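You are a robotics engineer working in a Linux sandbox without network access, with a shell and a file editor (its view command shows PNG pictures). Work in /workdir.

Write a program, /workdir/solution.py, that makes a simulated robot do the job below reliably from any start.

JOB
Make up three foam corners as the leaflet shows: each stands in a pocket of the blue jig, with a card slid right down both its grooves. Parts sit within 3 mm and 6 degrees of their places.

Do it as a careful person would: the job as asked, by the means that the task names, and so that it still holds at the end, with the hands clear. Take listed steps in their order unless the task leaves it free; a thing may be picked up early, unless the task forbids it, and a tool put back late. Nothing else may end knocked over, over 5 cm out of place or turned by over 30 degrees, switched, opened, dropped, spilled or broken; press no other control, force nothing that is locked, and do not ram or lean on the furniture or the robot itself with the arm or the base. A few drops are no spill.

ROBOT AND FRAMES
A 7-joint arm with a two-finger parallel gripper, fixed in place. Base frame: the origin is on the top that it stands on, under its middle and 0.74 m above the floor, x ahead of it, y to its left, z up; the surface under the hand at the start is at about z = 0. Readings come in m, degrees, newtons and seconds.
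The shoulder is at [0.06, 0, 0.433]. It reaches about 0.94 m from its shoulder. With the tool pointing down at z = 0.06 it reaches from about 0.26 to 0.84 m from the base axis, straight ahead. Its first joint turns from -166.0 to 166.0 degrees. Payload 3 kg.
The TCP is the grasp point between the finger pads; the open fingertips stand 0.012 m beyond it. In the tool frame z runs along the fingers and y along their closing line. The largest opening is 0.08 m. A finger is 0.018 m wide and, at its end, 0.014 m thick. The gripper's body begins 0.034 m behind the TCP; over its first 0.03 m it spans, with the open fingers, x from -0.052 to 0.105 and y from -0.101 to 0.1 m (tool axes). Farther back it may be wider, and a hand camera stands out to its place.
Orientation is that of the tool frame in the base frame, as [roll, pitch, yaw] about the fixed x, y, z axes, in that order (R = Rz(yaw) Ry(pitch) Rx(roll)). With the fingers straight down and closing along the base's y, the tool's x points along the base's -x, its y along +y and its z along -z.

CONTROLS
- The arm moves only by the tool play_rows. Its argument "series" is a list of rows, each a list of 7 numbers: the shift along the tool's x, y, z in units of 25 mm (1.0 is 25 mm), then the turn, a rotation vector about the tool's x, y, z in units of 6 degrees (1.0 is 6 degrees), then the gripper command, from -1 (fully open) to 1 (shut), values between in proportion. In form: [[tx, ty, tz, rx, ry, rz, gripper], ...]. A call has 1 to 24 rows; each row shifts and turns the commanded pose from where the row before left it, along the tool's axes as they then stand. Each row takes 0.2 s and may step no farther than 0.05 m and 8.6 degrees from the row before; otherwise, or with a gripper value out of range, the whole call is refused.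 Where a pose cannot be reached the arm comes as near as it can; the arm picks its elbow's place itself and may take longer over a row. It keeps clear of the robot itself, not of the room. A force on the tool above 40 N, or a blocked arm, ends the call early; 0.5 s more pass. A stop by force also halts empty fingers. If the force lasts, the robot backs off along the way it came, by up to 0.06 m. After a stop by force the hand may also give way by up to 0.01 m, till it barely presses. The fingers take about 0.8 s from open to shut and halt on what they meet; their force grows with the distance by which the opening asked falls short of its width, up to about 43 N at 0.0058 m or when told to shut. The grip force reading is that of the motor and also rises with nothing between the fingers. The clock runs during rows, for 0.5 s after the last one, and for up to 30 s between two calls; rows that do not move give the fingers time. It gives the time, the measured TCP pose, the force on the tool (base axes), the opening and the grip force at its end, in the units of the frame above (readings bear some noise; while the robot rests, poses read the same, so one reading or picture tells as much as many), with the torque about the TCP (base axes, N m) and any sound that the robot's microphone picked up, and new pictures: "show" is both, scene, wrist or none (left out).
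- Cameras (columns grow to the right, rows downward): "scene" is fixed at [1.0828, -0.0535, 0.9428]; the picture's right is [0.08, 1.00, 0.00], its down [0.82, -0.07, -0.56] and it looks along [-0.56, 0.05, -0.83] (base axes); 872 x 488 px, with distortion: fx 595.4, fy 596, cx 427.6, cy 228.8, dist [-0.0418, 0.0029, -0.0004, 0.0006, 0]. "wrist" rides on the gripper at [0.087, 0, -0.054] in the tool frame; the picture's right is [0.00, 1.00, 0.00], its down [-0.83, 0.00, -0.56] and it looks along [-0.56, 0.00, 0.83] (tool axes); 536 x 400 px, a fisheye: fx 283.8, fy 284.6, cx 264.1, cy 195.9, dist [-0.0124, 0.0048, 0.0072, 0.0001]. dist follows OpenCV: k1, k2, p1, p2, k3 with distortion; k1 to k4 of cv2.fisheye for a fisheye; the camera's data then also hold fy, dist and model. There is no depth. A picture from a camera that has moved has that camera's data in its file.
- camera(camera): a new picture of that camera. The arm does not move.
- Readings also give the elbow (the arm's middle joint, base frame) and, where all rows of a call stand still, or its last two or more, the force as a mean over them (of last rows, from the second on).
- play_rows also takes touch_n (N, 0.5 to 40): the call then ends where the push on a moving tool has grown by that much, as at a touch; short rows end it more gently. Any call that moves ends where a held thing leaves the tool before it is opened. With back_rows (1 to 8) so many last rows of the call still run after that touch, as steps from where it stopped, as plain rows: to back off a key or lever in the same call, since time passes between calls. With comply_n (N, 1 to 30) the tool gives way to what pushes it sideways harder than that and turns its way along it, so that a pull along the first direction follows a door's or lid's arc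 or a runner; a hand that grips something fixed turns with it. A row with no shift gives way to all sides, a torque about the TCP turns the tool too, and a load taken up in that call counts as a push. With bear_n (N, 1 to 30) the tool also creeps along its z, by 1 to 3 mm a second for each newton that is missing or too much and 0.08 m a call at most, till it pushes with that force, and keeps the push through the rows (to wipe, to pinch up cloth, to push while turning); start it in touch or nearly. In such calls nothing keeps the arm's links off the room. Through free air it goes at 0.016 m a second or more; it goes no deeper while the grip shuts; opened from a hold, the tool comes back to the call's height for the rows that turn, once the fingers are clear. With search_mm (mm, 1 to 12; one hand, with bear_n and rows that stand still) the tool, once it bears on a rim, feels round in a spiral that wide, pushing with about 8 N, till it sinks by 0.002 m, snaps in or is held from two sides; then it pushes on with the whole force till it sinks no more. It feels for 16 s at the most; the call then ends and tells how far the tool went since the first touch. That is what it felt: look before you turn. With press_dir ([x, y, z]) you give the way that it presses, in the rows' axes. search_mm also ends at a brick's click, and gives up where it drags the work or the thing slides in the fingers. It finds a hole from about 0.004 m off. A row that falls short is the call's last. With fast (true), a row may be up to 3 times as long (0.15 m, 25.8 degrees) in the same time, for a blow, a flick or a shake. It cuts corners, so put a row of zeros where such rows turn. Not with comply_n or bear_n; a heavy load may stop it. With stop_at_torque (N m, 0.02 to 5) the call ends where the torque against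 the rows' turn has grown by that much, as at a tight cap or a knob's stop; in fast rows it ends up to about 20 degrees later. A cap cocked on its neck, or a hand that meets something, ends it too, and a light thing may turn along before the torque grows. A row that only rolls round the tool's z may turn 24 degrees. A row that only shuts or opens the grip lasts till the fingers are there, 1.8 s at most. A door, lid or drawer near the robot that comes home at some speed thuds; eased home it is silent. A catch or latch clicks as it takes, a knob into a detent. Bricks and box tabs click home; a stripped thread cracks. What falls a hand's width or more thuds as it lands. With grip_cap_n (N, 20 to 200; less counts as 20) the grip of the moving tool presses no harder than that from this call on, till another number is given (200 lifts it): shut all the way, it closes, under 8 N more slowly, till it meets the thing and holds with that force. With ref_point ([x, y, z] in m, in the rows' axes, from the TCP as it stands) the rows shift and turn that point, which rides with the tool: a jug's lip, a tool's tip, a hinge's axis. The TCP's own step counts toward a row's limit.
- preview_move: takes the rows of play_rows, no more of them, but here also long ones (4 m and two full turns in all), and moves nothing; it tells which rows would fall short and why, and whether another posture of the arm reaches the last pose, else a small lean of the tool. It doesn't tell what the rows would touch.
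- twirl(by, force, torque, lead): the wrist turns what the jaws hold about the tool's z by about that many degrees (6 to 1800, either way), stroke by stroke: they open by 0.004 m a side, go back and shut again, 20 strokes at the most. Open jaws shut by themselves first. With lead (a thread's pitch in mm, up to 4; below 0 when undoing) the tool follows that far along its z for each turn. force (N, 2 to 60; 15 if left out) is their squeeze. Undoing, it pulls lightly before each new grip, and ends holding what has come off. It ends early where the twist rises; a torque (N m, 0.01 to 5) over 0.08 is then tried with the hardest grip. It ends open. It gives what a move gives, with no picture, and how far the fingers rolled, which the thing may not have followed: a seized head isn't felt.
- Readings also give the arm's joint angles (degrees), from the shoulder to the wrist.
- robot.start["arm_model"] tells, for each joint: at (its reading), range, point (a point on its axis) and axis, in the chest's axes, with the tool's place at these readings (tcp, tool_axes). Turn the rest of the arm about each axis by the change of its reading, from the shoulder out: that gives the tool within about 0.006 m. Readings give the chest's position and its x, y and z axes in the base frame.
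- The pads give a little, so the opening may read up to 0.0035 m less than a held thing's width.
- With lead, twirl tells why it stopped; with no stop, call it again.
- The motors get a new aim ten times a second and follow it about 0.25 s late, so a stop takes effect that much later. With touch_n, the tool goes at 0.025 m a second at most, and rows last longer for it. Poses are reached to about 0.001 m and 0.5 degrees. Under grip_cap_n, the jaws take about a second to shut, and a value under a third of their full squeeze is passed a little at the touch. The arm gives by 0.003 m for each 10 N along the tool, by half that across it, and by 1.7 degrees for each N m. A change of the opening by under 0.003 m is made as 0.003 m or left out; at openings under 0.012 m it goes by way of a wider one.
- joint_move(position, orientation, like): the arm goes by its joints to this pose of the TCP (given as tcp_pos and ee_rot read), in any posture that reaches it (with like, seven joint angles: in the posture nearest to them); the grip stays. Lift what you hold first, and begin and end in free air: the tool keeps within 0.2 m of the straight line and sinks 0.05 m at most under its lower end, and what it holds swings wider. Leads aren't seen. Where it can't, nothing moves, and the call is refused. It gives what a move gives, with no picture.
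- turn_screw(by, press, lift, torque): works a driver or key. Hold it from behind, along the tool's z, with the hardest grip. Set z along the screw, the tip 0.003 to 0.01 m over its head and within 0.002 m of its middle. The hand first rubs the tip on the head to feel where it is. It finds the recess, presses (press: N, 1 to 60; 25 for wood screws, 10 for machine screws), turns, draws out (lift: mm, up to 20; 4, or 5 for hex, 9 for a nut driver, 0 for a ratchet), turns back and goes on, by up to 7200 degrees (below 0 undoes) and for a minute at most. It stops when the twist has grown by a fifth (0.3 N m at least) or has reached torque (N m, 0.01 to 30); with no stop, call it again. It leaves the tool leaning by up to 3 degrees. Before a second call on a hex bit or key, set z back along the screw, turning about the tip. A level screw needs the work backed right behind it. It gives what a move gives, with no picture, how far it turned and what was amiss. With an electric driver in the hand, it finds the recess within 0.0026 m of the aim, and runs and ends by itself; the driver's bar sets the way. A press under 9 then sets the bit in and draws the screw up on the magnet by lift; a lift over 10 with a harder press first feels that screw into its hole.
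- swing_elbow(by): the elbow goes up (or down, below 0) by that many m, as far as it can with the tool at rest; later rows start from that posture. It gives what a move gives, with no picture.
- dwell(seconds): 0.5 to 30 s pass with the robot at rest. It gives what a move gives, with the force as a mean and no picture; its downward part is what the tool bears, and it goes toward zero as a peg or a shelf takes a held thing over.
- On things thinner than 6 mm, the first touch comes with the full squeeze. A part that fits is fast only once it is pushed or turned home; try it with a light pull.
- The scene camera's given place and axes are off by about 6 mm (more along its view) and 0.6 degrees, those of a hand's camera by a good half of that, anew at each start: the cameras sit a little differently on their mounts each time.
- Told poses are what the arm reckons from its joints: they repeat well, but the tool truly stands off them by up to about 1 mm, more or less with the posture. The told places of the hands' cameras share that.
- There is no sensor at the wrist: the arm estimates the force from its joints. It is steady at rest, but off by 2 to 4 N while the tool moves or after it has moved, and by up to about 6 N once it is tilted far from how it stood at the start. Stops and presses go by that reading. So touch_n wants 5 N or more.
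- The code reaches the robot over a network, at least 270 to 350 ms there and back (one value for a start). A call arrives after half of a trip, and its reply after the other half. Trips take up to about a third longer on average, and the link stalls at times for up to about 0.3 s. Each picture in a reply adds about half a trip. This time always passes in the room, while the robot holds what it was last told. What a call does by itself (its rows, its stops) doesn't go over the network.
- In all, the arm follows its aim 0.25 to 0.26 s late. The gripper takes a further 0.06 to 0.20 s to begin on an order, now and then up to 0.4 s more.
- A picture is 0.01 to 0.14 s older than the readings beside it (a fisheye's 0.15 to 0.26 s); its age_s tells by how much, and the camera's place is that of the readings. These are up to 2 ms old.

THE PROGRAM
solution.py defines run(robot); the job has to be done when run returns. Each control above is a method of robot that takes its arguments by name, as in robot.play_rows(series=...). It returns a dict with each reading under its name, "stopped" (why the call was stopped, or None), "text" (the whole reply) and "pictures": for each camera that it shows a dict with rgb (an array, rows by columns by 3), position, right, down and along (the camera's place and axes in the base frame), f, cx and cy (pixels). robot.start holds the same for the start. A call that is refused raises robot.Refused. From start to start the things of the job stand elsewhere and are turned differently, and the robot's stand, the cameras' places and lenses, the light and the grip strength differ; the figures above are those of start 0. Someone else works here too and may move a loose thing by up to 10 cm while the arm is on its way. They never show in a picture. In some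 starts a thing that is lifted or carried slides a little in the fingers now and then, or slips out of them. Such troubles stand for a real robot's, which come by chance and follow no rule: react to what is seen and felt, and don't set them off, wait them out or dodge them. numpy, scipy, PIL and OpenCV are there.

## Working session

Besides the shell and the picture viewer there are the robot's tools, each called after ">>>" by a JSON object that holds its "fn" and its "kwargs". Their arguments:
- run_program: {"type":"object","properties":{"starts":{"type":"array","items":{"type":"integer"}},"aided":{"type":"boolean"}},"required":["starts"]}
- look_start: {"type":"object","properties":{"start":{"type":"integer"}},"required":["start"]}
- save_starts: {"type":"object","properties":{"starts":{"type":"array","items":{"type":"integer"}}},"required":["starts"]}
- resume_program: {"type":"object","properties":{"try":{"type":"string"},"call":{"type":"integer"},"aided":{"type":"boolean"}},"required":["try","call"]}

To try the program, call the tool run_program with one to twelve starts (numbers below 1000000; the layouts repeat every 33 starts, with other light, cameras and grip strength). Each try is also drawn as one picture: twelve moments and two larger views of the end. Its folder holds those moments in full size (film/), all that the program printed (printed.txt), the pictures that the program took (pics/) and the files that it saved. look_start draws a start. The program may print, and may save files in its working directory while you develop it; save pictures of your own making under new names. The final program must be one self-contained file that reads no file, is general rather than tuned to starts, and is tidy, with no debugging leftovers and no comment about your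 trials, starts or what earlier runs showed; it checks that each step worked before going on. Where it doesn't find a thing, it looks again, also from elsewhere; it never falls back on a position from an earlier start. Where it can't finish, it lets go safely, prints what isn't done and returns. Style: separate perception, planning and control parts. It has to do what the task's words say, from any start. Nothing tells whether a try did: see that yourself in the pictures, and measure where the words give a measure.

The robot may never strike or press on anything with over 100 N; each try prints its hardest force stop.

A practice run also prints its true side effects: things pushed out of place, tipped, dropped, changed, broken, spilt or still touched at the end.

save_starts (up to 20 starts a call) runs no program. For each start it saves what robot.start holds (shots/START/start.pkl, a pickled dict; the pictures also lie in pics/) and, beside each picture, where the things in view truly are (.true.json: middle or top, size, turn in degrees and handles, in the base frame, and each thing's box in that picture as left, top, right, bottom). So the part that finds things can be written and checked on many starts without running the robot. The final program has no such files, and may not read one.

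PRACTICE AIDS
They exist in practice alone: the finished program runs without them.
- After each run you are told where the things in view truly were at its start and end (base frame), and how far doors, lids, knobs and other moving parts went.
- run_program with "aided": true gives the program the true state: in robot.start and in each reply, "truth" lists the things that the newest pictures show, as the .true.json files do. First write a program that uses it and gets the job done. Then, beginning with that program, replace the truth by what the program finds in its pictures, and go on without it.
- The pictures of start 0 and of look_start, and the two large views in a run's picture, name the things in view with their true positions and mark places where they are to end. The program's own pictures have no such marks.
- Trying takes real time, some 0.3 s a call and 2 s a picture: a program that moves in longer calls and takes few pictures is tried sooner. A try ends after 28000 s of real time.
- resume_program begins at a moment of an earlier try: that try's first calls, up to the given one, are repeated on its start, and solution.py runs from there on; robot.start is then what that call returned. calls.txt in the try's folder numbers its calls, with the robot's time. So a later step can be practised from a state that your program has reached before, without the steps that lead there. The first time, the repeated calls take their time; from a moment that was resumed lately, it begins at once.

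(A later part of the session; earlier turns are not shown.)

```bash
cd /workdir; cat src/d_stray.py src/e_control.py src/f_scout.py
```

```text
SCOOP_OPENING, SCOOP_ANGLES, OVERHANG = 28 * MM, (30, 35, 40, 45), 28 * MM
HALF_TURN = level_pose(0, 0, 0, 180)
FACE_UP = make_pose((0, -CARD_HEIGHT / 2, MM), turn([1, 0, 0], -90))


def stands_at(card, place):
    """Whether a card stands at a place, whichever way round or up."""
    offset = transform(inverse(place), transform(card, CARD.middle)) - CARD.middle
    return np.all(np.abs(offset) < np.array([5, 2, 4]) * MM) and min(np.abs(np.diag(card.T @ place)[1:3])) > 0.99


def hand_has_room(poses, opening, things, edge, margin=2 * MM):
    """Whether the hand keeps clear of the things and of the table, which ends at its edge, at all these poses."""
    for tool in poses:
        parts = whole_hand(tool, opening)
        beyond, above = transform(inverse(edge), low_points(parts))[:, 1:].T
        if np.maximum(beyond, above).min() < margin or gap(parts, things) < margin:
            return False
    return True


def scoops(reach, card, edge, things):
    """Ways to take a stray card by a free end, which one pad raises till it lies along the fingers.

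    Each is the tool's poses from the approach to the pinch, and the card in the tool's frame.
    """
    held = card_in_hand(CARD_GRIP_DEPTHS[0])
    for lying in sorted((card, card @ END_FOR_END), key=lambda pose: -pose[2, 2]):
        lying = lying if lying[2, 1] > 0 else lying @ HALF_TURN
        slope = np.degrees(np.arctan2(lying[2, 2], lying[2, 1]))
        if slope < -10 or abs(lying[2, 0]) > 0.5:
            continue
        for rise in sorted({min(90 - slope, angle) for angle in SCOOP_ANGLES}):
            raised = lying @ make_pose(axes=turn([1, 0, 0], -rise))
            contact = transform(raised, [0, -SCOOP_OPENING / 2, CARD_HEIGHT - MM])
            ends = [transform(lying, turn([1, 0, 0], -angle) @ UP * (CARD_HEIGHT + room)) for angle, room
                    in [(0, 5 * MM)] + [(angle, -1.5 * MM) for angle in np.arange(0, rise - 12, 6)]]
            for tool in sorted((raised @ flip @ inverse(held) for flip in (np.eye(4), HALF_TURN)),
                               key=lambda pose: -reach.roll_spare(pose)):
                way = [shifted(tool, end - contact) for end in ends * (len(ends) > 1)] + [tool]
                way.insert(0, backed_off(way[0], 0.03))
                if (all(reach.spare(pose) > 0.01 and reach.roll_spare(pose) > 15 for pose in way)
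                        and hand_has_room(way[:2] + way[:1:-3], SCOOP_OPENING, things, edge)):
                    yield way, held


def footing(card):
    """A level pose on the table under a card's middle, with its y along the card."""
    return level_pose(*transform(card, CARD.middle)[:2], 0, np.degrees(np.arctan2(-card[0, 2], card[1, 2])))


def card_can_slide(card, shift, things):
    count = int(np.linalg.norm(shift) / (6 * MM)) + 1
    points = transform(card, CARD.edge_points) + np.arange(1, count + 1)[:, None, None] / count * shift
    return all(solid.distance(transform(inverse(pose), points.reshape(-1, 3))).min() > -1.5 * MM
               for solid, pose in things)


def plan_press(reach, card, shift, twist, edge, things):
    """Where fingertips can press on a card to drag and twist it: the tool at the start and end, and the opening."""
    place, tall = footing(card), [thing for thing in things if thing[0] in (FOAM, CARD)]
    downhill = -np.sign(card[2, 2]) * (abs(card[2, 2]) > 0.1)
    grips = [(0, 0, 46 * MM)] if twist else itertools.product(
        np.array([22, 10] if downhill else [0, -20, 20]) * MM * (downhill or 1), (90, 60, 120, 30, 150, 0), [8 * MM])
    for (along, yaw, opening), flip in itertools.product(grips, (0, 180)):
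        start = place @ make_pose((0, along, FINGERTIP + 3 * MM), turn(UP, yaw + flip) @ HAND_DOWN)
        goal = make_pose(start[:3, 3] + shift, turn(UP, twist) @ start[:3, :3])
        way = [start, *reach.path(start, goal, 0.02, 15)]
        if (all(reach.radius(pose) > CARD_RADIUS - 0.04 and reach.roll_spare(pose) > 15 for pose in way)
                and inside_edge(edge, goal) > 5 * MM and hand_has_room(way, opening, tall, edge)):
            height = transform(card, CARD.middle + along * UP)[2] + 0.02 * np.tan(np.arccos(abs(card[2, 1])))
            return shifted(start, height * UP), goal, opening
    return None


def plan_drag(reach, card, edge, things):
    """The next drag that brings a lying card towards a place where its end juts over the table's edge."""
    if abs(card[2, 1]) < 0.8:
        return None
    place = footing(card)
    along, askew = transform(inverse(edge), place[:3, 3])[0], (yaw_of(place) - yaw_of(edge) + 90) % 180 - 90
    wanted = askew if abs(askew) < 40 else 20 * np.sign(askew)
    inside = CARD_HEIGHT / 2 * np.cos(np.radians(wanted)) - OVERHANG
    goals = [edge @ level_pose(along + x, -inside, 0, wanted) for x in np.arange(-0.15, 0.16, 0.03)]
    goals = [goal for goal in goals if any(scoops(reach, goal @ FACE_UP, edge, things))]
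    stops = [shifted(place, turn(UP, yaw_of(card) + yaw)[:, 0] * length)
             for yaw in range(0, 360, 15) for length in (0.04, 0.07, 0.1, 0.14)]
    stops = [stop for stop in stops if inside_edge(edge, stop) > 0.025 and gap([(CARD, stop @ FACE_UP)], things) > 4 * MM
             and card_can_slide(card, (stop - place)[:3, 3], things)]
    routes = [(goal, goal) for goal in goals] + list(itertools.product(stops, goals))
    on_table = transform(card, CARD_OUTLINE)[:, 2].max() < 5 * MM
    for stop, goal in sorted(routes, key=lambda r: apart(place, r[0])[0] + 1.2 * apart(*r)[0] + 0.03 * (r[0] is not r[1])):
        shift, direct = (stop - place)[:3, 3], stop is goal
        if card_can_slide(*((card, shift) if direct else (stop @ FACE_UP, (goal - stop)[:3, 3])), things):
            twist = np.clip(2.5 * (wanted - askew), -70, 70) * (direct and on_table)
            press = plan_press(reach, card, shift, twist, edge, things)
            if press is not None:
                return press
    return None


def plan_shove(reach, card, edge, things):
    """A push on a card's side edge that slides it off what it leans on: the tool at the start and at the end."""
    side = unit(max(card[:3, 0], card[:3, 2], key=lambda axis: -abs(axis[2])) * [1, 1, 0])
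    points = transform(card, CARD.edge_points)
    for height, sign, aside, yaw in itertools.product((0.01, 0.028, 0.046, 0.06), (1, -1), (0, 5, -5, 10, -10),
                                                      range(0, 360, 90)):
        way, level = sign * side, points[np.abs(points[:, 2] - height - 4 * MM) < 3 * MM]
        if len(level) and inside_edge(edge, shifted(card, 0.09 * way)) > 0.04:
            touch = level[(level @ way).argmin()] + aside * MM * np.cross(UP, way)
            start = make_pose([*(touch - 0.028 * way)[:2], height + FINGERTIP], np.c_[way, np.cross(UP, way), UP]
                              @ turn(UP, yaw) @ HAND_DOWN)
            poses = [shifted(start, length * way) for length in np.linspace(0, 0.09, 7)]
            if (all(reach.radius(pose) > CARD_RADIUS - 0.04 and reach.roll_spare(pose) > 15 for pose in poses)
                    and card_can_slide(card, 0.07 * way, things) and gap(whole_hand(start, 0), [(CARD, card)]) > 2 * MM
                    and hand_has_room(poses, 0, things, edge)):
                return start, poses[-1]
    return None

# ======================================================================================
# Control
# ======================================================================================

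ROW_SHIFT, ROW_TURN, ROWS_A_CALL, FULL_OPENING = 25 * MM, 6.0, 24, 80 * MM
FOAM_SQUEEZE, CARD_SQUEEZE, TOUCH = 25, 200, 8


class Arm:
    """Moves the tool through poses and keeps the newest readings."""

    def __init__(self, robot, reach):
        self.robot, self.reach = robot, reach
        self._read(robot.start)
        self.aim, self.asked_opening = self.tool, self.opening

    def _read(self, reply):
        self.reply, self.opening = reply, reply["gripper_width"]
        self.tool = make_pose(reply["tcp_pos"], Rotation.from_euler("xyz", reply["ee_rot"], degrees=True).as_matrix())

    def _rows(self, poses):
        grip = float(np.clip(1 - 2 * self.asked_opening / FULL_OPENING, -1, 1))
        return [[*(step[:3] / ROW_SHIFT).tolist(), *(step[3:] / ROW_TURN).tolist(), grip]
                for step in map(step_between, [self.aim] + poses, poses)]

    def _play(self, poses, **options):
        """Play rows through the poses; gives why that ended early, or None."""
        for first in range(0, len(poses), ROWS_A_CALL):
            part = poses[first:first + ROWS_A_CALL]
            try:
                self._read(self.robot.play_rows(series=self._rows(part), **options))
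            except self.robot.Refused as refusal:
                raise Trouble(f"the arm refused a move ({refusal})") from None
            distance, angle = apart(part[-1], self.tool)
            if self.reply["stopped"] or distance > 12 * MM or angle > 4 or "out of reach" in self.reply["text"]:
                self.aim = self.tool
                return self.reply["stopped"] or "the arm fell short"
            self.aim = part[-1] @ step_pose(0.3 * step_between(part[-1], self.tool))
        return None

    def move(self, *goals, stride=40 * MM):
        """Go through the poses on straight lines, with a short halt at each."""
        poses = []
        for start, goal in zip((self.aim,) + goals, goals):
            distance, angle = apart(start, goal)
            if distance > 0.05 * MM or angle > 0.05:
                poses += poses[-1:] + self.reach.path(start, goal, stride)
        stop = self._play(poses)
        if stop:
            raise Trouble(stop)

    def travel(self, goal, height=TRAVEL_HEIGHT):
        """Up to a height that clears the things, across, and down to the goal."""
        above, over = (self.reach.within(self.reach.kept_out(at_height(pose, max(height, pose[2, 3]))))
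                       for pose in (self.aim, goal))
        if self.reach.radius(self.aim) < INNER_RADIUS or self._wound():
            self.move(above)
            self.raise_elbow()
            if self._wound():
                self.straighten()
            above = self.aim
        self.move(above, over, goal)
        self.raise_elbow()

    def feel(self, goal, stride=4 * MM, touch=TOUCH):
        """Creep to a pose; gives how far short of it something stops the tool twice over."""
        short = np.inf
        while True:
            start = self.aim
            stop = self._play(self.reach.path(start, goal, stride), touch_n=touch)
            before, short = short, apart(self.tool, goal)[0]
            if not stop or short < 1.5 * MM or before - short < 2 * MM:
                return short
            self._play([shifted(self.aim, 3 * MM * unit(start[:3, 3] - goal[:3, 3]))])

    def drag(self, goal):
        """Press down on what lies under the fingertips and take it along, following it down any step."""
        poses = [self.aim] * 2 + self.reach.path(self.aim, at_height(goal, self.aim[2, 3]), 4 * MM, 3.0)
        for first in range(0, len(poses), ROWS_A_CALL):
            self._play([at_height(pose, self.aim[2, 3]) for pose in poses[first:first + ROWS_A_CALL]], bear_n=TOUCH)
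            self.aim = self.tool
            if self.reply["stopped"]:
                break

    def reaches(self, goal):
        """Whether the arm could travel to a pose."""
        over = self.reach.kept_out(at_height(goal, TRAVEL_HEIGHT))
        rows = self._rows(self.reach.path(self.aim, over, 0.2, 30) + [goal])
        return "would fall short" not in self.robot.preview_move(series=rows)["text"]

    def _wound(self):
        """Whether the upper arm or the forearm has rolled far round, as they do near the robot's body."""
        _, _, upper_arm, _, forearm = self.reply["joint angles"][:5]
        return abs(upper_arm) > 60 or abs(forearm) > 90

    def raise_elbow(self):
        _, shoulder, upper_arm = self.reply["joint angles"][:3]
        if abs(upper_arm) > 20 and abs(shoulder) > 5:
            self._read(self.robot.swing_elbow(by=0.3))

    def straighten(self):
        """Go by the joints to the plain posture, high over the table."""
        pose = self.reach.upright_place(self.aim)
        with contextlib.suppress(Trouble):
            self.move(pose)
        self.raise_elbow()
        angles = Rotation.from_matrix(pose[:3, :3]).as_euler("xyz", degrees=True)
        with contextlib.suppress(self.robot.Refused):
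            self._read(self.robot.joint_move(position=pose[:3, 3].tolist(), orientation=angles.tolist(),
                                             like=self.reach.plain_posture(pose).tolist()))
        self.aim = self.tool

    def open(self, width):
        if width != self.asked_opening:
            self.asked_opening = width
            self._play([self.aim] * 2)

    def pinch(self, force):
        self.asked_opening = 0.0
        self._play([self.aim] * 2, grip_cap_n=force)

    def picture(self, camera):
        self._play([self.aim], show=camera)
        return self.reply["pictures"][camera]


# ======================================================================================
# Keeping track of the things
# ======================================================================================

SURE, LIKELY, POSSIBLE = 0.68, 0.55, 0.35


def around(pose, radius):
    return pose[:2, 3] + np.array([[-radius], [radius]])


def levelled(pose):
    return level_pose(*pose[:2, 3], 0, yaw_of(pose))


class World:
    """What is known of where the things are."""

    def __init__(self):
        self.jig = self.stand = self.edge = None
        self.loose, self.vacated, self.strays, self.seated, self.faced = [], [], [], {}, set()
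        self.lost_at = []
        self.stocked = set(range(len(SLOTS)))

    def things(self, *but):
        """The known things as (shape, pose), without those at the given poses."""
        things = [(JIG, self.jig), (STAND, self.stand)]
        things += [(FOAM, pose) for pose in [*self.loose, *self.seated.values()]]
        things += [(CARD, self.seated[pocket] @ GROOVES[groove]) for pocket, groove in self.faced]
        things += [(CARD, pose) for pose in self.strays]
        things += [] if self.stand is None else cards_in(self.stand, self.stocked)
        return [(solid, pose) for solid, pose in things if pose is not None and all(pose is not b for b in but)]

    def apart_from_stand(self):
        return [thing for thing in self.things(self.stand) if thing[0] is not CARD]

    def jig_load(self):
        return [(FOAM, POCKETS[pocket]) for pocket in self.seated]

    def empty_slots(self):
        return set(range(len(SLOTS))) - self.stocked

    def cards_astray(self):
        return len(SLOTS) - len(self.stocked) - len(self.faced)

    def faced_at(self, pocket):
        return {pair for pair in self.faced if pair[0] == pocket}

    def seat(self, pocket):
        return self.jig @ POCKETS[pocket]

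    def landmarks(self):
        return [pose for pose in (self.jig, self.stand, *self.loose, *self.vacated) if pose is not None]


class Scout:
    """Moves the hand's camera about to find the things, and notes them in the world."""

    def __init__(self, arm, reach, eyes, world):
        self.arm, self.reach, self.eyes, self.world = arm, reach, eyes, world

    def look_at(self, pose, swing=0, height=SEARCH_HEIGHT, slope=60):
        """A view of a place, along the line from the robot turned by the swing."""
        heading = self.reach.bearing(pose[:3, 3]) + swing
        self.arm.travel(viewpoint(self.reach, self.eyes.mount, pose[:3, 3], heading, height, slope), height)
        return self.eyes.wrist()

    def overviews(self):
        """Views of the whole table from both cameras, with the arm at one place after another."""
        known = self.world.landmarks() or [self.arm.tool]
        middle = np.mean([self.reach.bearing(pose[:3, 3]) for pose in known])
        for bearing, radius in ((0, 0.6), (35, 0.45), (-35, 0.65), (0, 0.8)):
            place = make_pose(self.reach.shoulder * [1, 1, 0] + turn(UP, middle + bearing)[:, 0] * radius)
            yield self.look_at(place, height=0.42)
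            yield self.eyes.scene()

    def seek(self, find, hints, name):
        """Look at each hint, then at whatever the views from elsewhere suggest, till the thing shows clearly."""
        suggested = (pose for view in self.overviews() for pose, merit in find(view, WORKSPACE)[:2] if merit > POSSIBLE)
        tried = []
        for hint in itertools.chain(hints, suggested):
            looks = sum(apart(hint, other)[0] < 0.05 for other in tried)
            if looks < 3 and self.reach.radius(hint) < 1.0:
                tried.append(hint)
                view = self.look_at(hint, (0, 70, -70)[looks])
                clear = [pose for pose, merit in find(view, around(hint, 0.25))
                         if merit > (LIKELY if looks == 2 else SURE)]
                if clear:
                    return clear, view
        raise Trouble(f"{name} is nowhere to be seen")

    def survey(self):
        """Find the jig, learn from it how the hand's camera sits, and find the stand and the corners."""
        first = self.eyes.scene()
        self.arm.move(at_height(self.arm.aim, max(self.arm.aim[2, 3], SEARCH_HEIGHT)))
        rough = self.seek(self.jigs, [pose for pose, _ in self.jigs(first, WORKSPACE)[:1]], "the jig")[0][0]
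        views, sightings = [], []
        for swing, height in ((-60, 0.26), (20, 0.19), (100, 0.26), (170, 0.19), (-20, 0.26), (60, 0.19)):
            if len(views) < 4:
                axes = turn(UP, self.reach.bearing(rough[:3, 3]) + swing) @ HAND_DOWN
                self.arm.travel(self.reach.kept_out(make_pose([*rough[:2, 3], height], axes)))
                view = self.eyes.wrist()
                for jig, merit in self.jigs(view, around(rough, 0.25))[:1]:
                    if merit > SURE and all(apart(jig, other)[0] < 0.025 for other in sightings[-1:]):
                        views, sightings = views + [view], sightings + [jig]
                    elif merit > SURE:
                        views, sightings, rough = [view], [jig], jig
        if len(views) < 3:
            raise Trouble("the jig doesn't show from enough sides")
        self.world.jig = self.eyes.calibrate(views, sightings)
        self.world.loose = [pose for pose, merit in self.corners(first, WORKSPACE) if merit > SURE][:len(POCKETS)]
        view = self.find_stand([pose for pose, merit in self.stands(first, WORKSPACE)[:1] if merit > POSSIBLE])
        away = away_from_robot(self.reach, self.world.stand)
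        self.find_edge(view, make_pose(self.world.stand[:3, 3], np.c_[np.cross(away, UP), away, UP]))

    def find_edge(self, view, start):
        """Find the table's edge along the y of a pose on the table."""
        for swing in (0, 60, -60, None):
            edge = table_edge(view, start, self.world.things())
            if edge is not None:
                self.world.edge = edge
                return
            if swing is not None:
                view = self.look_at(start @ make_pose((0, 0.15, 0)), swing)
        raise Trouble("the table's edge doesn't show")

    def jigs(self, view, area):
        return find_things(view, JIGS, area, tries=6 if area is WORKSPACE else 2, load=self.world.jig_load())

    def stands(self, view, area):
        return find_things(view, STANDS, area, self.world.apart_from_stand(), load=cards_in(np.eye(4), self.world.stocked))

    def corners(self, view, area):
        return find_things(view, FOAMS, area, self.world.things(*self.world.loose), 16 if area is WORKSPACE else 10)

    def find_stand(self, hints):
        """Find the stand, turned so that its slots keep their numbers; gives the view that shows it."""
        found, view = self.seek(self.stands, hints, "the card stand")
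        before, stand = self.world.stand, levelled(found[0])
        if before is not None and apart(before, stand)[1] > 90:
            stand = stand @ level_pose(0, 0, 0, 180)
        self.world.stand = stand
        return view

    def find_jig(self):
        """Find the jig anew, and let the corners in it follow."""
        world = self.world
        jig = levelled(self.seek(self.jigs, [world.jig], "the jig")[0][0])
        world.seated = {pocket: jig @ inverse(world.jig) @ foam for pocket, foam in world.seated.items()}
        world.jig = jig

    def find_corners(self):
        """Find loose corners; gives those just seen, the nearest first."""
        world = self.world
        found, _ = self.seek(self.corners, sorted(world.loose, key=self.reach.radius), "a loose corner")
        unseen = [pose for pose in world.loose if all(apart(pose, other)[0] > 0.12 for other in found)]
        world.loose = (found + unseen)[:len(POCKETS) - len(world.seated)]
        return sorted(found[:len(world.loose)], key=self.reach.radius)

    def find_card(self, place):
        """Look round a place, from more and more sides, for a card that has gone astray; None if none shows."""
        world, views = self.world, []
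        place = level_pose(*transform(place, CARD.middle)[:2], 0.02)
        world.strays = [card for card in world.strays if apart(card, place)[0] > 0.25]
        for swing in (0, 80, -80, 160, -130, 40):
            views.append(self.look_at(place, swing, TRAVEL_HEIGHT + 0.02))
            if len(views) == 1 and apart(place, world.stand)[0] < 0.2:
                stand = self.confirm(views[0], STAND, world.stand, doubts(4, 0.5, 0.1, 3))
                world.stand = world.stand if stand is None else stand
            if len(views) >= 3:
                card, merit = find_stray(views, around(place, 0.2), world.things())
                if merit > SURE:
                    break
        if merit < LIKELY:
            return None
        if inside_edge(world.edge, card) < 0.1:
            edges = [table_edge(view, level_pose(*card[:2, 3], 0, yaw_of(world.edge)) @ make_pose((0, -0.1, 0)),
                                [*world.things(), (CARD, card)]) for view in views]
            edges = sorted((edge for edge in edges if edge is not None), key=lambda edge: inside_edge(edge, card))
            world.edge = edges[len(edges) // 2] if edges else world.edge
        world.strays.append(card)
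        world.lost_at.append(card)
        return card

    def confirm(self, view, solid, pose, doubt, held=(), least=LIKELY):
        """The pose of a known thing as a view shows it; None if it isn't there."""
        others = [*self.world.things(pose), *held]
        pose, merit = locate(view, solid, pose if solid is FOAM else levelled(pose), doubt, others, slide_ranges(2 * doubt[0] / MM, 4))
        return pose if merit > least else None

    def inspect(self, pocket):
        """Look into a seated corner; gives its offset from its place and how far each card in it stands proud."""
        world = self.world
        foam = world.seated[pocket]
        facing = yaw_of(foam) + 135 - self.reach.bearing(foam[:3, 3])
        for aside in (0, 25, -25):
            view = self.look_at(shifted(foam, 0.05 * UP), facing + aside, TRAVEL_HEIGHT, 50)
            jig = self.confirm(view, JIG, world.jig, doubts(3, 1, 0.2, 1), least=POSSIBLE)
            if jig is None:
                self.find_jig()
                raise Trouble("the jig wasn't where it had been")
            world.jig, seat = jig, jig @ POCKETS[pocket]
            foam = world.seated[pocket] = seat @ levelled(inverse(seat) @ foam)
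            seen = self.confirm(view, FOAM, foam, doubts(3, 0.2, 0.1, 3))
            if seen is None:
                continue
            offset = step_between(seat, seen)
            prouds = {groove: card_stands_proud(view, seen, groove) if groove_shows(view, seen, groove)
                      else 0.0 if (pocket, groove) in world.faced else None for groove in range(len(GROOVES))}
            faced = {(pocket, groove) for groove, proud in prouds.items() if proud is not None}
            if np.abs(offset[:2]).max() < 7 * MM and (faced == world.faced_at(pocket) or aside < 0):
                world.seated[pocket], world.faced = seen, world.faced - world.faced_at(pocket) | faced
                return offset, {groove: prouds[groove] for _, groove in faced}
        world.faced -= world.faced_at(pocket)
        world.loose.insert(0, world.seated.pop(pocket))
        raise Trouble("the corner doesn't stand in its pocket")
```

```bash
cd /workdir; cat src/g_job.py
```

```text
# ======================================================================================
# The job
# ======================================================================================

SETBACKS, STEPS, STRAY_MOVES = 6, 16, 8
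PLACE_TOLERANCE, TURN_TOLERANCE, HEIGHT_TOLERANCE = 2.0 * MM, 3.5, 2.5 * MM
OVER_NEIGHBOURS, OVER_FENCES, LOW_CARRY = 112 * MM, 24 * MM, 48 * MM
CARD_HOVER, CARD_LIFT, CARD_RELEASE, ONE_CARD = 0.115, 0.178, 0.129, 2.5 * MM
LEAST_OPENING = {FOAM: 10 * MM, CARD: 0.35 * MM, STAND: 6 * MM}


class Job:
    """The steps of the job. Each checks its outcome and raises Trouble where that isn't right."""

    def __init__(self, robot):
        self.reach, self.world = Reach(robot.start), World()
        self.arm = Arm(robot, self.reach)
        self.eyes = Eyes(self.arm, robot.start)
        self.scout = Scout(self.arm, self.reach, self.eyes, self.world)
        self.held = self.in_hand = self.as_pinched = None
        self.stand_shift = np.zeros(3)

    def insist(self, step, *arguments):
        """Repeat a step till it has nothing left to do, from a safe height after a setback; gives whether it got so far."""
        setbacks = 0
        for _ in range(STEPS):
            try:
                if not step(*arguments):
                    return True
            except Trouble as trouble:
                print(f"Setback: {trouble}.")
                self.withdraw()
                setbacks += 1
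                if setbacks == SETBACKS:
                    break
        return False

    def withdraw(self):
        if not self.holds():
            if self.held is CARD:
                self.world.lost_at.append(self.arm.tool @ self.in_hand)
            self.held = None
        try:
            if self.arm.aim[2, 3] < TRAVEL_HEIGHT:
                self.arm.move(shifted(self.arm.aim, 0.04 * UP), stride=10 * MM)
            self.arm.travel(self.reach.kept_out(at_height(self.arm.aim, max(self.arm.aim[2, 3], CARRY_HEIGHT))))
        except Trouble:
            self.arm.straighten()

    # ---- Holding

    def holds(self):
        return self.held is not None and self.arm.opening > LEAST_OPENING[self.held]

    def take(self, solid, in_hand):
        self.arm.pinch(CARD_SQUEEZE if solid is CARD else FOAM_SQUEEZE)
        self.held, self.in_hand, self.as_pinched = solid, in_hand, in_hand

    def look_with_load(self):
        """A view from the hand, and the held thing as it shows there."""
        view = self.eyes.wrist()
        if not self.holds():
            raise Trouble("the fingers hold nothing")
        if self.held is FOAM:
            pose = fit_held_corner(view, view.tool @ self.in_hand)
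        else:
            pose = fit_held_card(view, view.tool @ self.as_pinched)
        if pose is not None:
            self.in_hand = inverse(view.tool) @ pose
        return view, [(self.held, view.tool @ self.in_hand)]

    def tool_for(self, pose, height=0.0):
        """The pose of the tool that puts the held thing at a height above a pose."""
        return shifted(pose, height * UP) @ inverse(self.in_hand)

    def either_way_round(self, place):
        """A place for the held card, turned the way round that suits the wrist."""
        return max((place @ level_pose(0, 0, 0, flip) for flip in (0, 180)),
                   key=lambda pose: self.reach.roll_spare(self.tool_for(pose)))

    def release(self):
        self.arm.open({FOAM: FOAM_OPENING, CARD: 10 * MM, STAND: RAIL_OPENING}[self.held])
        self.held = None
        self.arm.move(backed_off(self.arm.aim, 0.045), stride=20 * MM)

    def empty_hand(self):
        if self.held is FOAM:
            self.rest_corner()
        elif self.held is CARD:
            self.return_card()

    # ---- Corners

    def grip_corner(self, foam, grasp):
        """Pinch a corner's wall; gives where the corner stood."""
        self.arm.open(FOAM_OPENING)
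        self.arm.travel(backed_off(foam @ grasp.tool, 0.05))
        foam = self.scout.confirm(self.eyes.wrist(), FOAM, foam, doubts(4, 2, 2, 3))
        if foam is None:
            raise Trouble("the corner isn't where it was")
        self.arm.move(backed_off(foam @ grasp.tool, 0.035))
        if self.arm.feel(foam @ grasp.tool) > 3 * MM:
            raise Trouble("the fingers met something on the way to the corner")
        self.take(FOAM, grasp.held)
        return foam

    def pick_corner(self, seat):
        world = self.world
        for foam in self.scout.find_corners():
            grasp = plan_grasp(self.reach, foam, seat, world.things(foam))
            if grasp is not None:
                break
        else:
            raise Trouble("no loose corner can be gripped")
        world.vacated.append(self.grip_corner(foam, grasp))
        world.loose = [pose for pose in world.loose if pose is not foam]
        rise = max(LOW_CARRY - lowest(FOAM, self.arm.aim @ self.in_hand), 0.02)
        self.arm.move(self.reach.within(shifted(self.arm.aim, rise * UP)), stride=10 * MM)
        self.look_with_load()

    def carry_corner(self, place):
        """Take the held corner to above a place, low over the table as far as there is a way; gives how high above."""
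        world, arm = self.world, self.arm
        height = LOW_CARRY - place[2, 3]
        goal = self.tool_for(place, height)
        if len(world.loose) + len(world.seated) == len(POCKETS) - 1 and arm.aim[2, 3] < TRAVEL_HEIGHT:
            route = plan_low_route(self.reach, arm.aim, goal, self.in_hand, world.things())
            arm.move(*route, stride=25 * MM)
            if route[-1] is goal:
                arm.raise_elbow()
                return height
        arm.travel(self.tool_for(place, OVER_NEIGHBOURS), CARRY_HEIGHT)
        return OVER_NEIGHBOURS

    def rest_corner(self):
        """Stand the held corner on a free place."""
        world = self.world
        place = plan_resting_place(self.reach, self.arm.aim @ self.in_hand, self.in_hand,
                                   [world.jig, *world.vacated[:3]], world.things())
        if place is None:
            raise Trouble("there is no free place to stand the corner on")
        self.carry_corner(place)
        self.arm.move(self.tool_for(place, 0.02))
        self.look_with_load()
        self.arm.feel(self.tool_for(place, -7 * MM), 2 * MM)
        world.loose.append(self.arm.tool @ self.in_hand)
        self.release()

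    def seat_corner(self, pocket):
        """Bring a corner down into a pocket, looking at both on the way, and let it go there."""
        world = self.world
        if self.held is not FOAM:
            self.empty_hand()
            self.pick_corner(world.seat(pocket))
        if not can_seat(self.reach, self.tool_for(world.seat(pocket)), world.things()):
            return self.rest_corner()
        for height, doubt in ((self.carry_corner(world.seat(pocket)), 3), (OVER_FENCES, 1)):
            self.arm.move(self.tool_for(world.seat(pocket), height))
            view, load = self.look_with_load()
            jig = self.scout.confirm(view, JIG, world.jig, doubts(doubt, 1, 0.2, 1), load, POSSIBLE)
            if jig is None:
                self.withdraw()
                self.scout.find_jig()
                raise Trouble("the jig wasn't where it had been")
            world.jig = jig
        self.arm.move(self.tool_for(world.seat(pocket), OVER_FENCES - 2 * MM))
        self.arm.feel(self.tool_for(world.seat(pocket), -0.5 * MM))
        foam = self.look_with_load()[1][0][1]
        if (foam - world.seat(pocket))[2, 3] > 4 * MM:
            raise Trouble("the corner doesn't go down into its pocket")
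        world.seated[pocket] = foam
        self.release()

    def centre_corner(self, pocket):
        """Slide a corner to the middle of its pocket by one of its walls, whose card the pinch takes along."""
        world = self.world
        foam, seat = world.seated[pocket], world.seat(pocket)
        grasp = plan_grasp(self.reach, foam, seat, [thing for thing in world.things(foam) if thing[0] is not CARD])
        if grasp is None or grasp.skew:
            raise Trouble("the corner can't be gripped in its pocket")
        self.grip_corner(foam, grasp)
        inward = -GROOVES[grasp.wall][:3, 1] * MM * ((pocket, grasp.wall) in world.faced)
        self.arm.feel(self.tool_for(seat @ make_pose(inward)))
        world.seated[pocket] = seat
        self.release()

    # ---- The stand

    def confirm_stand(self, view, load=()):
        stand = self.scout.confirm(view, STAND, self.world.stand, doubts(3, 0.5, 0.1, 2), load, 0.5)
        if stand is None:
            self.scout.find_stand([self.world.stand])
            raise Trouble("the card stand wasn't where it had been")
        self.world.stand = stand

    def slide_stand(self, offset):
        """Move the stand by what the fingers hold of it."""
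        start = self.arm.tool
        try:
            self.arm.move(shifted(self.arm.aim, offset), stride=8 * MM)
        finally:
            moved = (self.arm.tool - start)[:3, 3] * [1, 1, 0]
            self.world.stand, self.stand_shift = shifted(self.world.stand, moved), self.stand_shift + moved

    def put_stand_back(self):
        """Slide the empty stand back to its place by a slot's rails; gives whether it was out of place."""
        world = self.world
        if np.linalg.norm(self.stand_shift) < 0.012 or world.stocked:
            return False
        self.confirm_stand(self.scout.look_at(world.stand, height=TRAVEL_HEIGHT))
        for part in (1, 0.75, 0.5):
            tool = plan_rail_grasp(self.reach, world.stand, -part * self.stand_shift, world.apart_from_stand())
            if tool is not None:
                break
        else:
            raise Trouble("the hand has no room to slide the card stand back")
        self.arm.open(RAIL_OPENING)
        self.arm.travel(backed_off(tool, 0.03))
        if self.arm.feel(tool) > 3 * MM:
            raise Trouble("the fingers met something on the way to the card stand")
        self.take(STAND, np.eye(4))
        try:
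            if not self.holds():
                raise Trouble("the fingers missed the card stand's rails")
            self.slide_stand(-part * self.stand_shift)
        finally:
            self.release()
        self.confirm_stand(self.scout.look_at(world.stand, height=TRAVEL_HEIGHT))
        return True

    # ---- Cards

    def pinch_card(self, in_hand):
        self.take(CARD, in_hand)
        if self.arm.opening > ONE_CARD:
            self.release()
            raise Trouble("the fingers closed on more than one card")

    def pick_card(self):
        """Take the next card from the stand, first drawing the stand out by it if the one after needs room."""
        world = self.world
        if not world.stocked:
            raise Trouble("no card is left in the stand")
        slots = plan_card_order(self.reach, world.stand, world.stocked, world.jig, world.strays)
        corners = [thing for thing in world.things() if thing[0] is FOAM]
        self.arm.open(CARD_OPENING)
        tool = plan_card_grasp(self.reach, world.stand @ SLOTS[slots[0]], corners)[0]
        self.arm.travel(self.reach.kept_out(at_height(tool, TRAVEL_HEIGHT)))
        self.confirm_stand(self.eyes.wrist())
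        tool, in_hand = plan_card_grasp(self.reach, world.stand @ SLOTS[slots[0]], corners)
        self.arm.move(backed_off(tool, 0.035))
        if self.arm.feel(tool) > 3 * MM:
            raise Trouble("the fingers met something on the way to the card")
        self.pinch_card(in_hand)
        if not self.holds():
            world.stocked.remove(slots[0])
            raise Trouble("the fingers found no card in the slot")
        self.slide_stand(plan_stand_shift(self.reach, world.stand, slots[:2], world.edge, world.apart_from_stand()))
        world.stocked.remove(slots[0])
        self.arm.move(shifted(self.arm.aim, 0.025 * UP), stride=10 * MM)
        outward = away_from_robot(self.reach, world.stand) * np.clip(inside_edge(world.edge, self.arm.aim) - 0.1, 0, 0.025)
        clear = shifted(self.arm.aim, outward)
        self.arm.move(clear, at_height(clear, CARD_LIFT if world.stocked else CARD_HOVER), stride=25 * MM)
        if not self.holds():
            raise Trouble("the card has slipped from the fingers")

    def scoop_card(self, way, in_hand):
        """Raise a stray card's free end with one pad, pinch it by its faces and lift it."""
        self.arm.open(SCOOP_OPENING)
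        self.arm.travel(way[0])
        if self.arm.feel(way[1]) > 3 * MM:
            raise Trouble("the fingers met something on the way to the stray card")
        self.arm.move(*way[2:], stride=6 * MM)
        self.pinch_card(in_hand)
        if not self.holds():
            self.release()
            raise Trouble("the fingers missed the stray card")
        self.world.strays.pop()
        self.arm.move(backed_off(self.arm.aim, 0.025), stride=10 * MM)
        self.arm.move(self.reach.within(self.reach.kept_out(at_height(self.arm.aim, CARD_LIFT))), stride=25 * MM)

    def nudge_card(self, card):
        """Drag or shove a stray card towards where it can be taken; gives where it should lie then, or None."""
        arm, edge, things = self.arm, self.world.edge, self.world.things(card)
        if drag := plan_drag(self.reach, card, edge, things):
            start, goal, opening = drag
            arm.open(opening)
            arm.travel(shifted(start, 8 * MM * UP))
            arm.feel(shifted(start, -0.025 * UP), 3 * MM)
            arm.drag(goal)
        elif shove := plan_shove(self.reach, card, edge, things):
            start, goal = shove
            arm.open(0.0)
            arm.travel(at_height(start, CARD_HOVER))
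            if arm.feel(start, 5 * MM) < 3 * MM:
                arm.feel(goal, 5 * MM)
        else:
            return None
        arm.move(shifted(arm.aim, 0.02 * UP), stride=10 * MM)
        return shifted(card, (arm.aim - start)[:3, 3] * [1, 1, 0])

    def retrieve_card(self, place):
        """Bring a card that has gone astray near a place back to the stand; gives whether that worked."""
        world = self.world
        for _ in range(STRAY_MOVES):
            card = self.scout.find_card(place)
            if card is None:
                return False
            if slots := [slot for slot in world.empty_slots() if stands_at(card, world.stand @ SLOTS[slot])]:
                world.stocked.add(slots[0])
                world.strays.pop()
                return True
            for way, in_hand in scoops(self.reach, card, world.edge, world.things(card)):
                if self.arm.reaches(way[1]):
                    self.scoop_card(way, in_hand)
                    self.return_card()
                    return True
            place = self.nudge_card(card)
            if place is None:
                return False
            world.lost_at.append(place)
        return False

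    def restock(self):
        """Retrieve a card from where one was lost; once the stand is empty, look for it everywhere else too."""
        world = self.world
        places = [*world.lost_at[::-1], world.stand, *world.seated.values()]
        for i, place in enumerate(places[:1] if world.stocked else places):
            if all(apart(place, other)[0] > 0.12 for other in places[:i]) and self.retrieve_card(place):
                return

    def return_card(self):
        """Stand the held card in an empty slot. A touch on the slot's rail first tells how far the card juts out."""
        world = self.world
        slot = plan_card_order(self.reach, world.stand, world.empty_slots(), world.jig, world.strays)[0]

        def tool_for(height, aside=0.0):
            return self.tool_for(self.either_way_round(world.stand @ SLOTS[slot] @ make_pose((0, aside, 0))), height)

        self.in_hand = self.as_pinched
        self.arm.travel(tool_for(0.11), CARRY_HEIGHT)
        self.confirm_stand(self.eyes.wrist(), [(CARD, self.arm.tool @ self.in_hand)])
        self.arm.move(tool_for(RAIL_HEIGHT + 0.022, 5 * MM))
        self.arm.feel(tool_for(RAIL_HEIGHT - 0.015, 5 * MM), 2 * MM)
        jut = (self.arm.tool - tool_for(RAIL_HEIGHT, 5 * MM))[2, 3]
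        self.in_hand = self.as_pinched = self.as_pinched @ make_pose(-jut * UP)
        self.arm.move(tool_for(RAIL_HEIGHT + 5 * MM, 5 * MM))
        self.look_with_load()
        for aside in (0, 0.7, -0.7, 1.4, -1.4, 2.1, -2.1):
            self.arm.move(tool_for(RAIL_HEIGHT + 5 * MM, aside * MM))
            if self.arm.feel(tool_for(2 * MM, aside * MM), 2 * MM) < 8 * MM:
                world.stocked.add(slot)
                return self.release()
        raise Trouble("the card doesn't go into its slot")

    def face_wall(self, pocket, groove):
        """Slide a card down a groove, lined up by eye; where it catches, try a little to either side."""
        world = self.world
        if self.held is not CARD:
            self.empty_hand()
            if world.cards_astray():
                self.restock()
            self.pick_card()
        way = inverse(world.seated[pocket]) @ self.either_way_round(world.seated[pocket] @ GROOVES[groove])

        def tool_for(height, off_wall=0.0, along=0.0):
            offset = make_pose(GROOVES[groove][:3, :3] @ [along, -off_wall, 0])
            return self.tool_for(world.seated[pocket] @ offset @ way, height)

        def line_up(height):
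            self.arm.move(tool_for(height, 2 * MM))
            view, load = self.look_with_load()
            foam = self.scout.confirm(view, FOAM, world.seated[pocket], doubts(3, 1, 0.4, 2), load)
            if foam is None:
                self.withdraw()
                self.scout.find_jig()
                raise Trouble("the corner wasn't where it had been")
            world.seated[pocket] = foam

        self.arm.travel(tool_for(0.108, 2 * MM), CARRY_HEIGHT)
        line_up(0.108)
        for along in (0, 2 * MM, -2 * MM):
            line_up(0.089)
            self.arm.move(tool_for(0.086, 2 * MM, along))
            if self.arm.feel(tool_for(0.077, 2 * MM, along), 2 * MM) < 3 * MM:
                self.arm.move(tool_for(0.077, 0, along))
                if (self.arm.feel(tool_for(0.065, 0, along), 1.5 * MM) < 3 * MM
                        and self.arm.feel(at_height(tool_for(0.0, 0, along), CARD_RELEASE), 5 * MM) < 3 * MM):
                    world.faced.add((pocket, groove))
                    return self.release()
            self.arm.move(tool_for(0.086, 0, along), stride=10 * MM)
        raise Trouble("the card doesn't go into its groove")

    def press_card(self, pocket, groove, proud):
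        """Push a card that stands proud right down with the shut fingertips."""
        card = self.world.seated[pocket] @ GROOVES[groove]
        tool = plan_card_grasp(self.reach, card, [])[0]
        top = card[2, 3] + CARD_HEIGHT + FINGERTIP
        self.arm.open(0.0)
        self.arm.travel(at_height(tool, top + proud + 0.01))
        self.arm.feel(at_height(tool, top), 2 * MM, 15)
        self.arm.move(backed_off(self.arm.aim, 0.03))

    # ---- The whole

    def advance(self, pocket):
        """Do the next thing that a pocket needs; gives whether it needed anything."""
        world = self.world
        if pocket not in world.seated:
            self.seat_corner(pocket)
            return True
        if self.held is None:
            offset, prouds = self.scout.inspect(pocket)
            if np.linalg.norm(offset[:2]) > PLACE_TOLERANCE or abs(offset[5]) > TURN_TOLERANCE:
                self.centre_corner(pocket)
                return True
            for groove, proud in prouds.items():
                if proud > HEIGHT_TOLERANCE:
                    self.press_card(pocket, groove, proud)
                    return True
        for groove in range(len(GROOVES)):
            if (pocket, groove) not in world.faced:
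                self.face_wall(pocket, groove)
                return True
        if self.held is not None:
            self.empty_hand()
            return True
        return False

    def work(self):
        """Make up the corners one after another and tidy up, then go over it all again; gives what isn't done."""
        if not self.insist(self.scout.survey):
            return ["the jig and the card stand weren't both found, so no corner is made up"]
        for _ in range(2):
            undone = [f"the corner in pocket {pocket + 1} isn't made up"
                      for pocket in range(len(POCKETS)) if not self.insist(self.advance, pocket)]
            if not self.insist(self.empty_hand):
                undone.append("the hand still holds a part")
            elif not self.insist(self.put_stand_back):
                undone.append("the card stand isn't back in its place")
        return undone


def run(robot):
    job = Job(robot)
    undone = job.work()
    job.withdraw()
    print("Not done: " + "; ".join(undone) + "." if undone else "Done: three corners are made up.")
```

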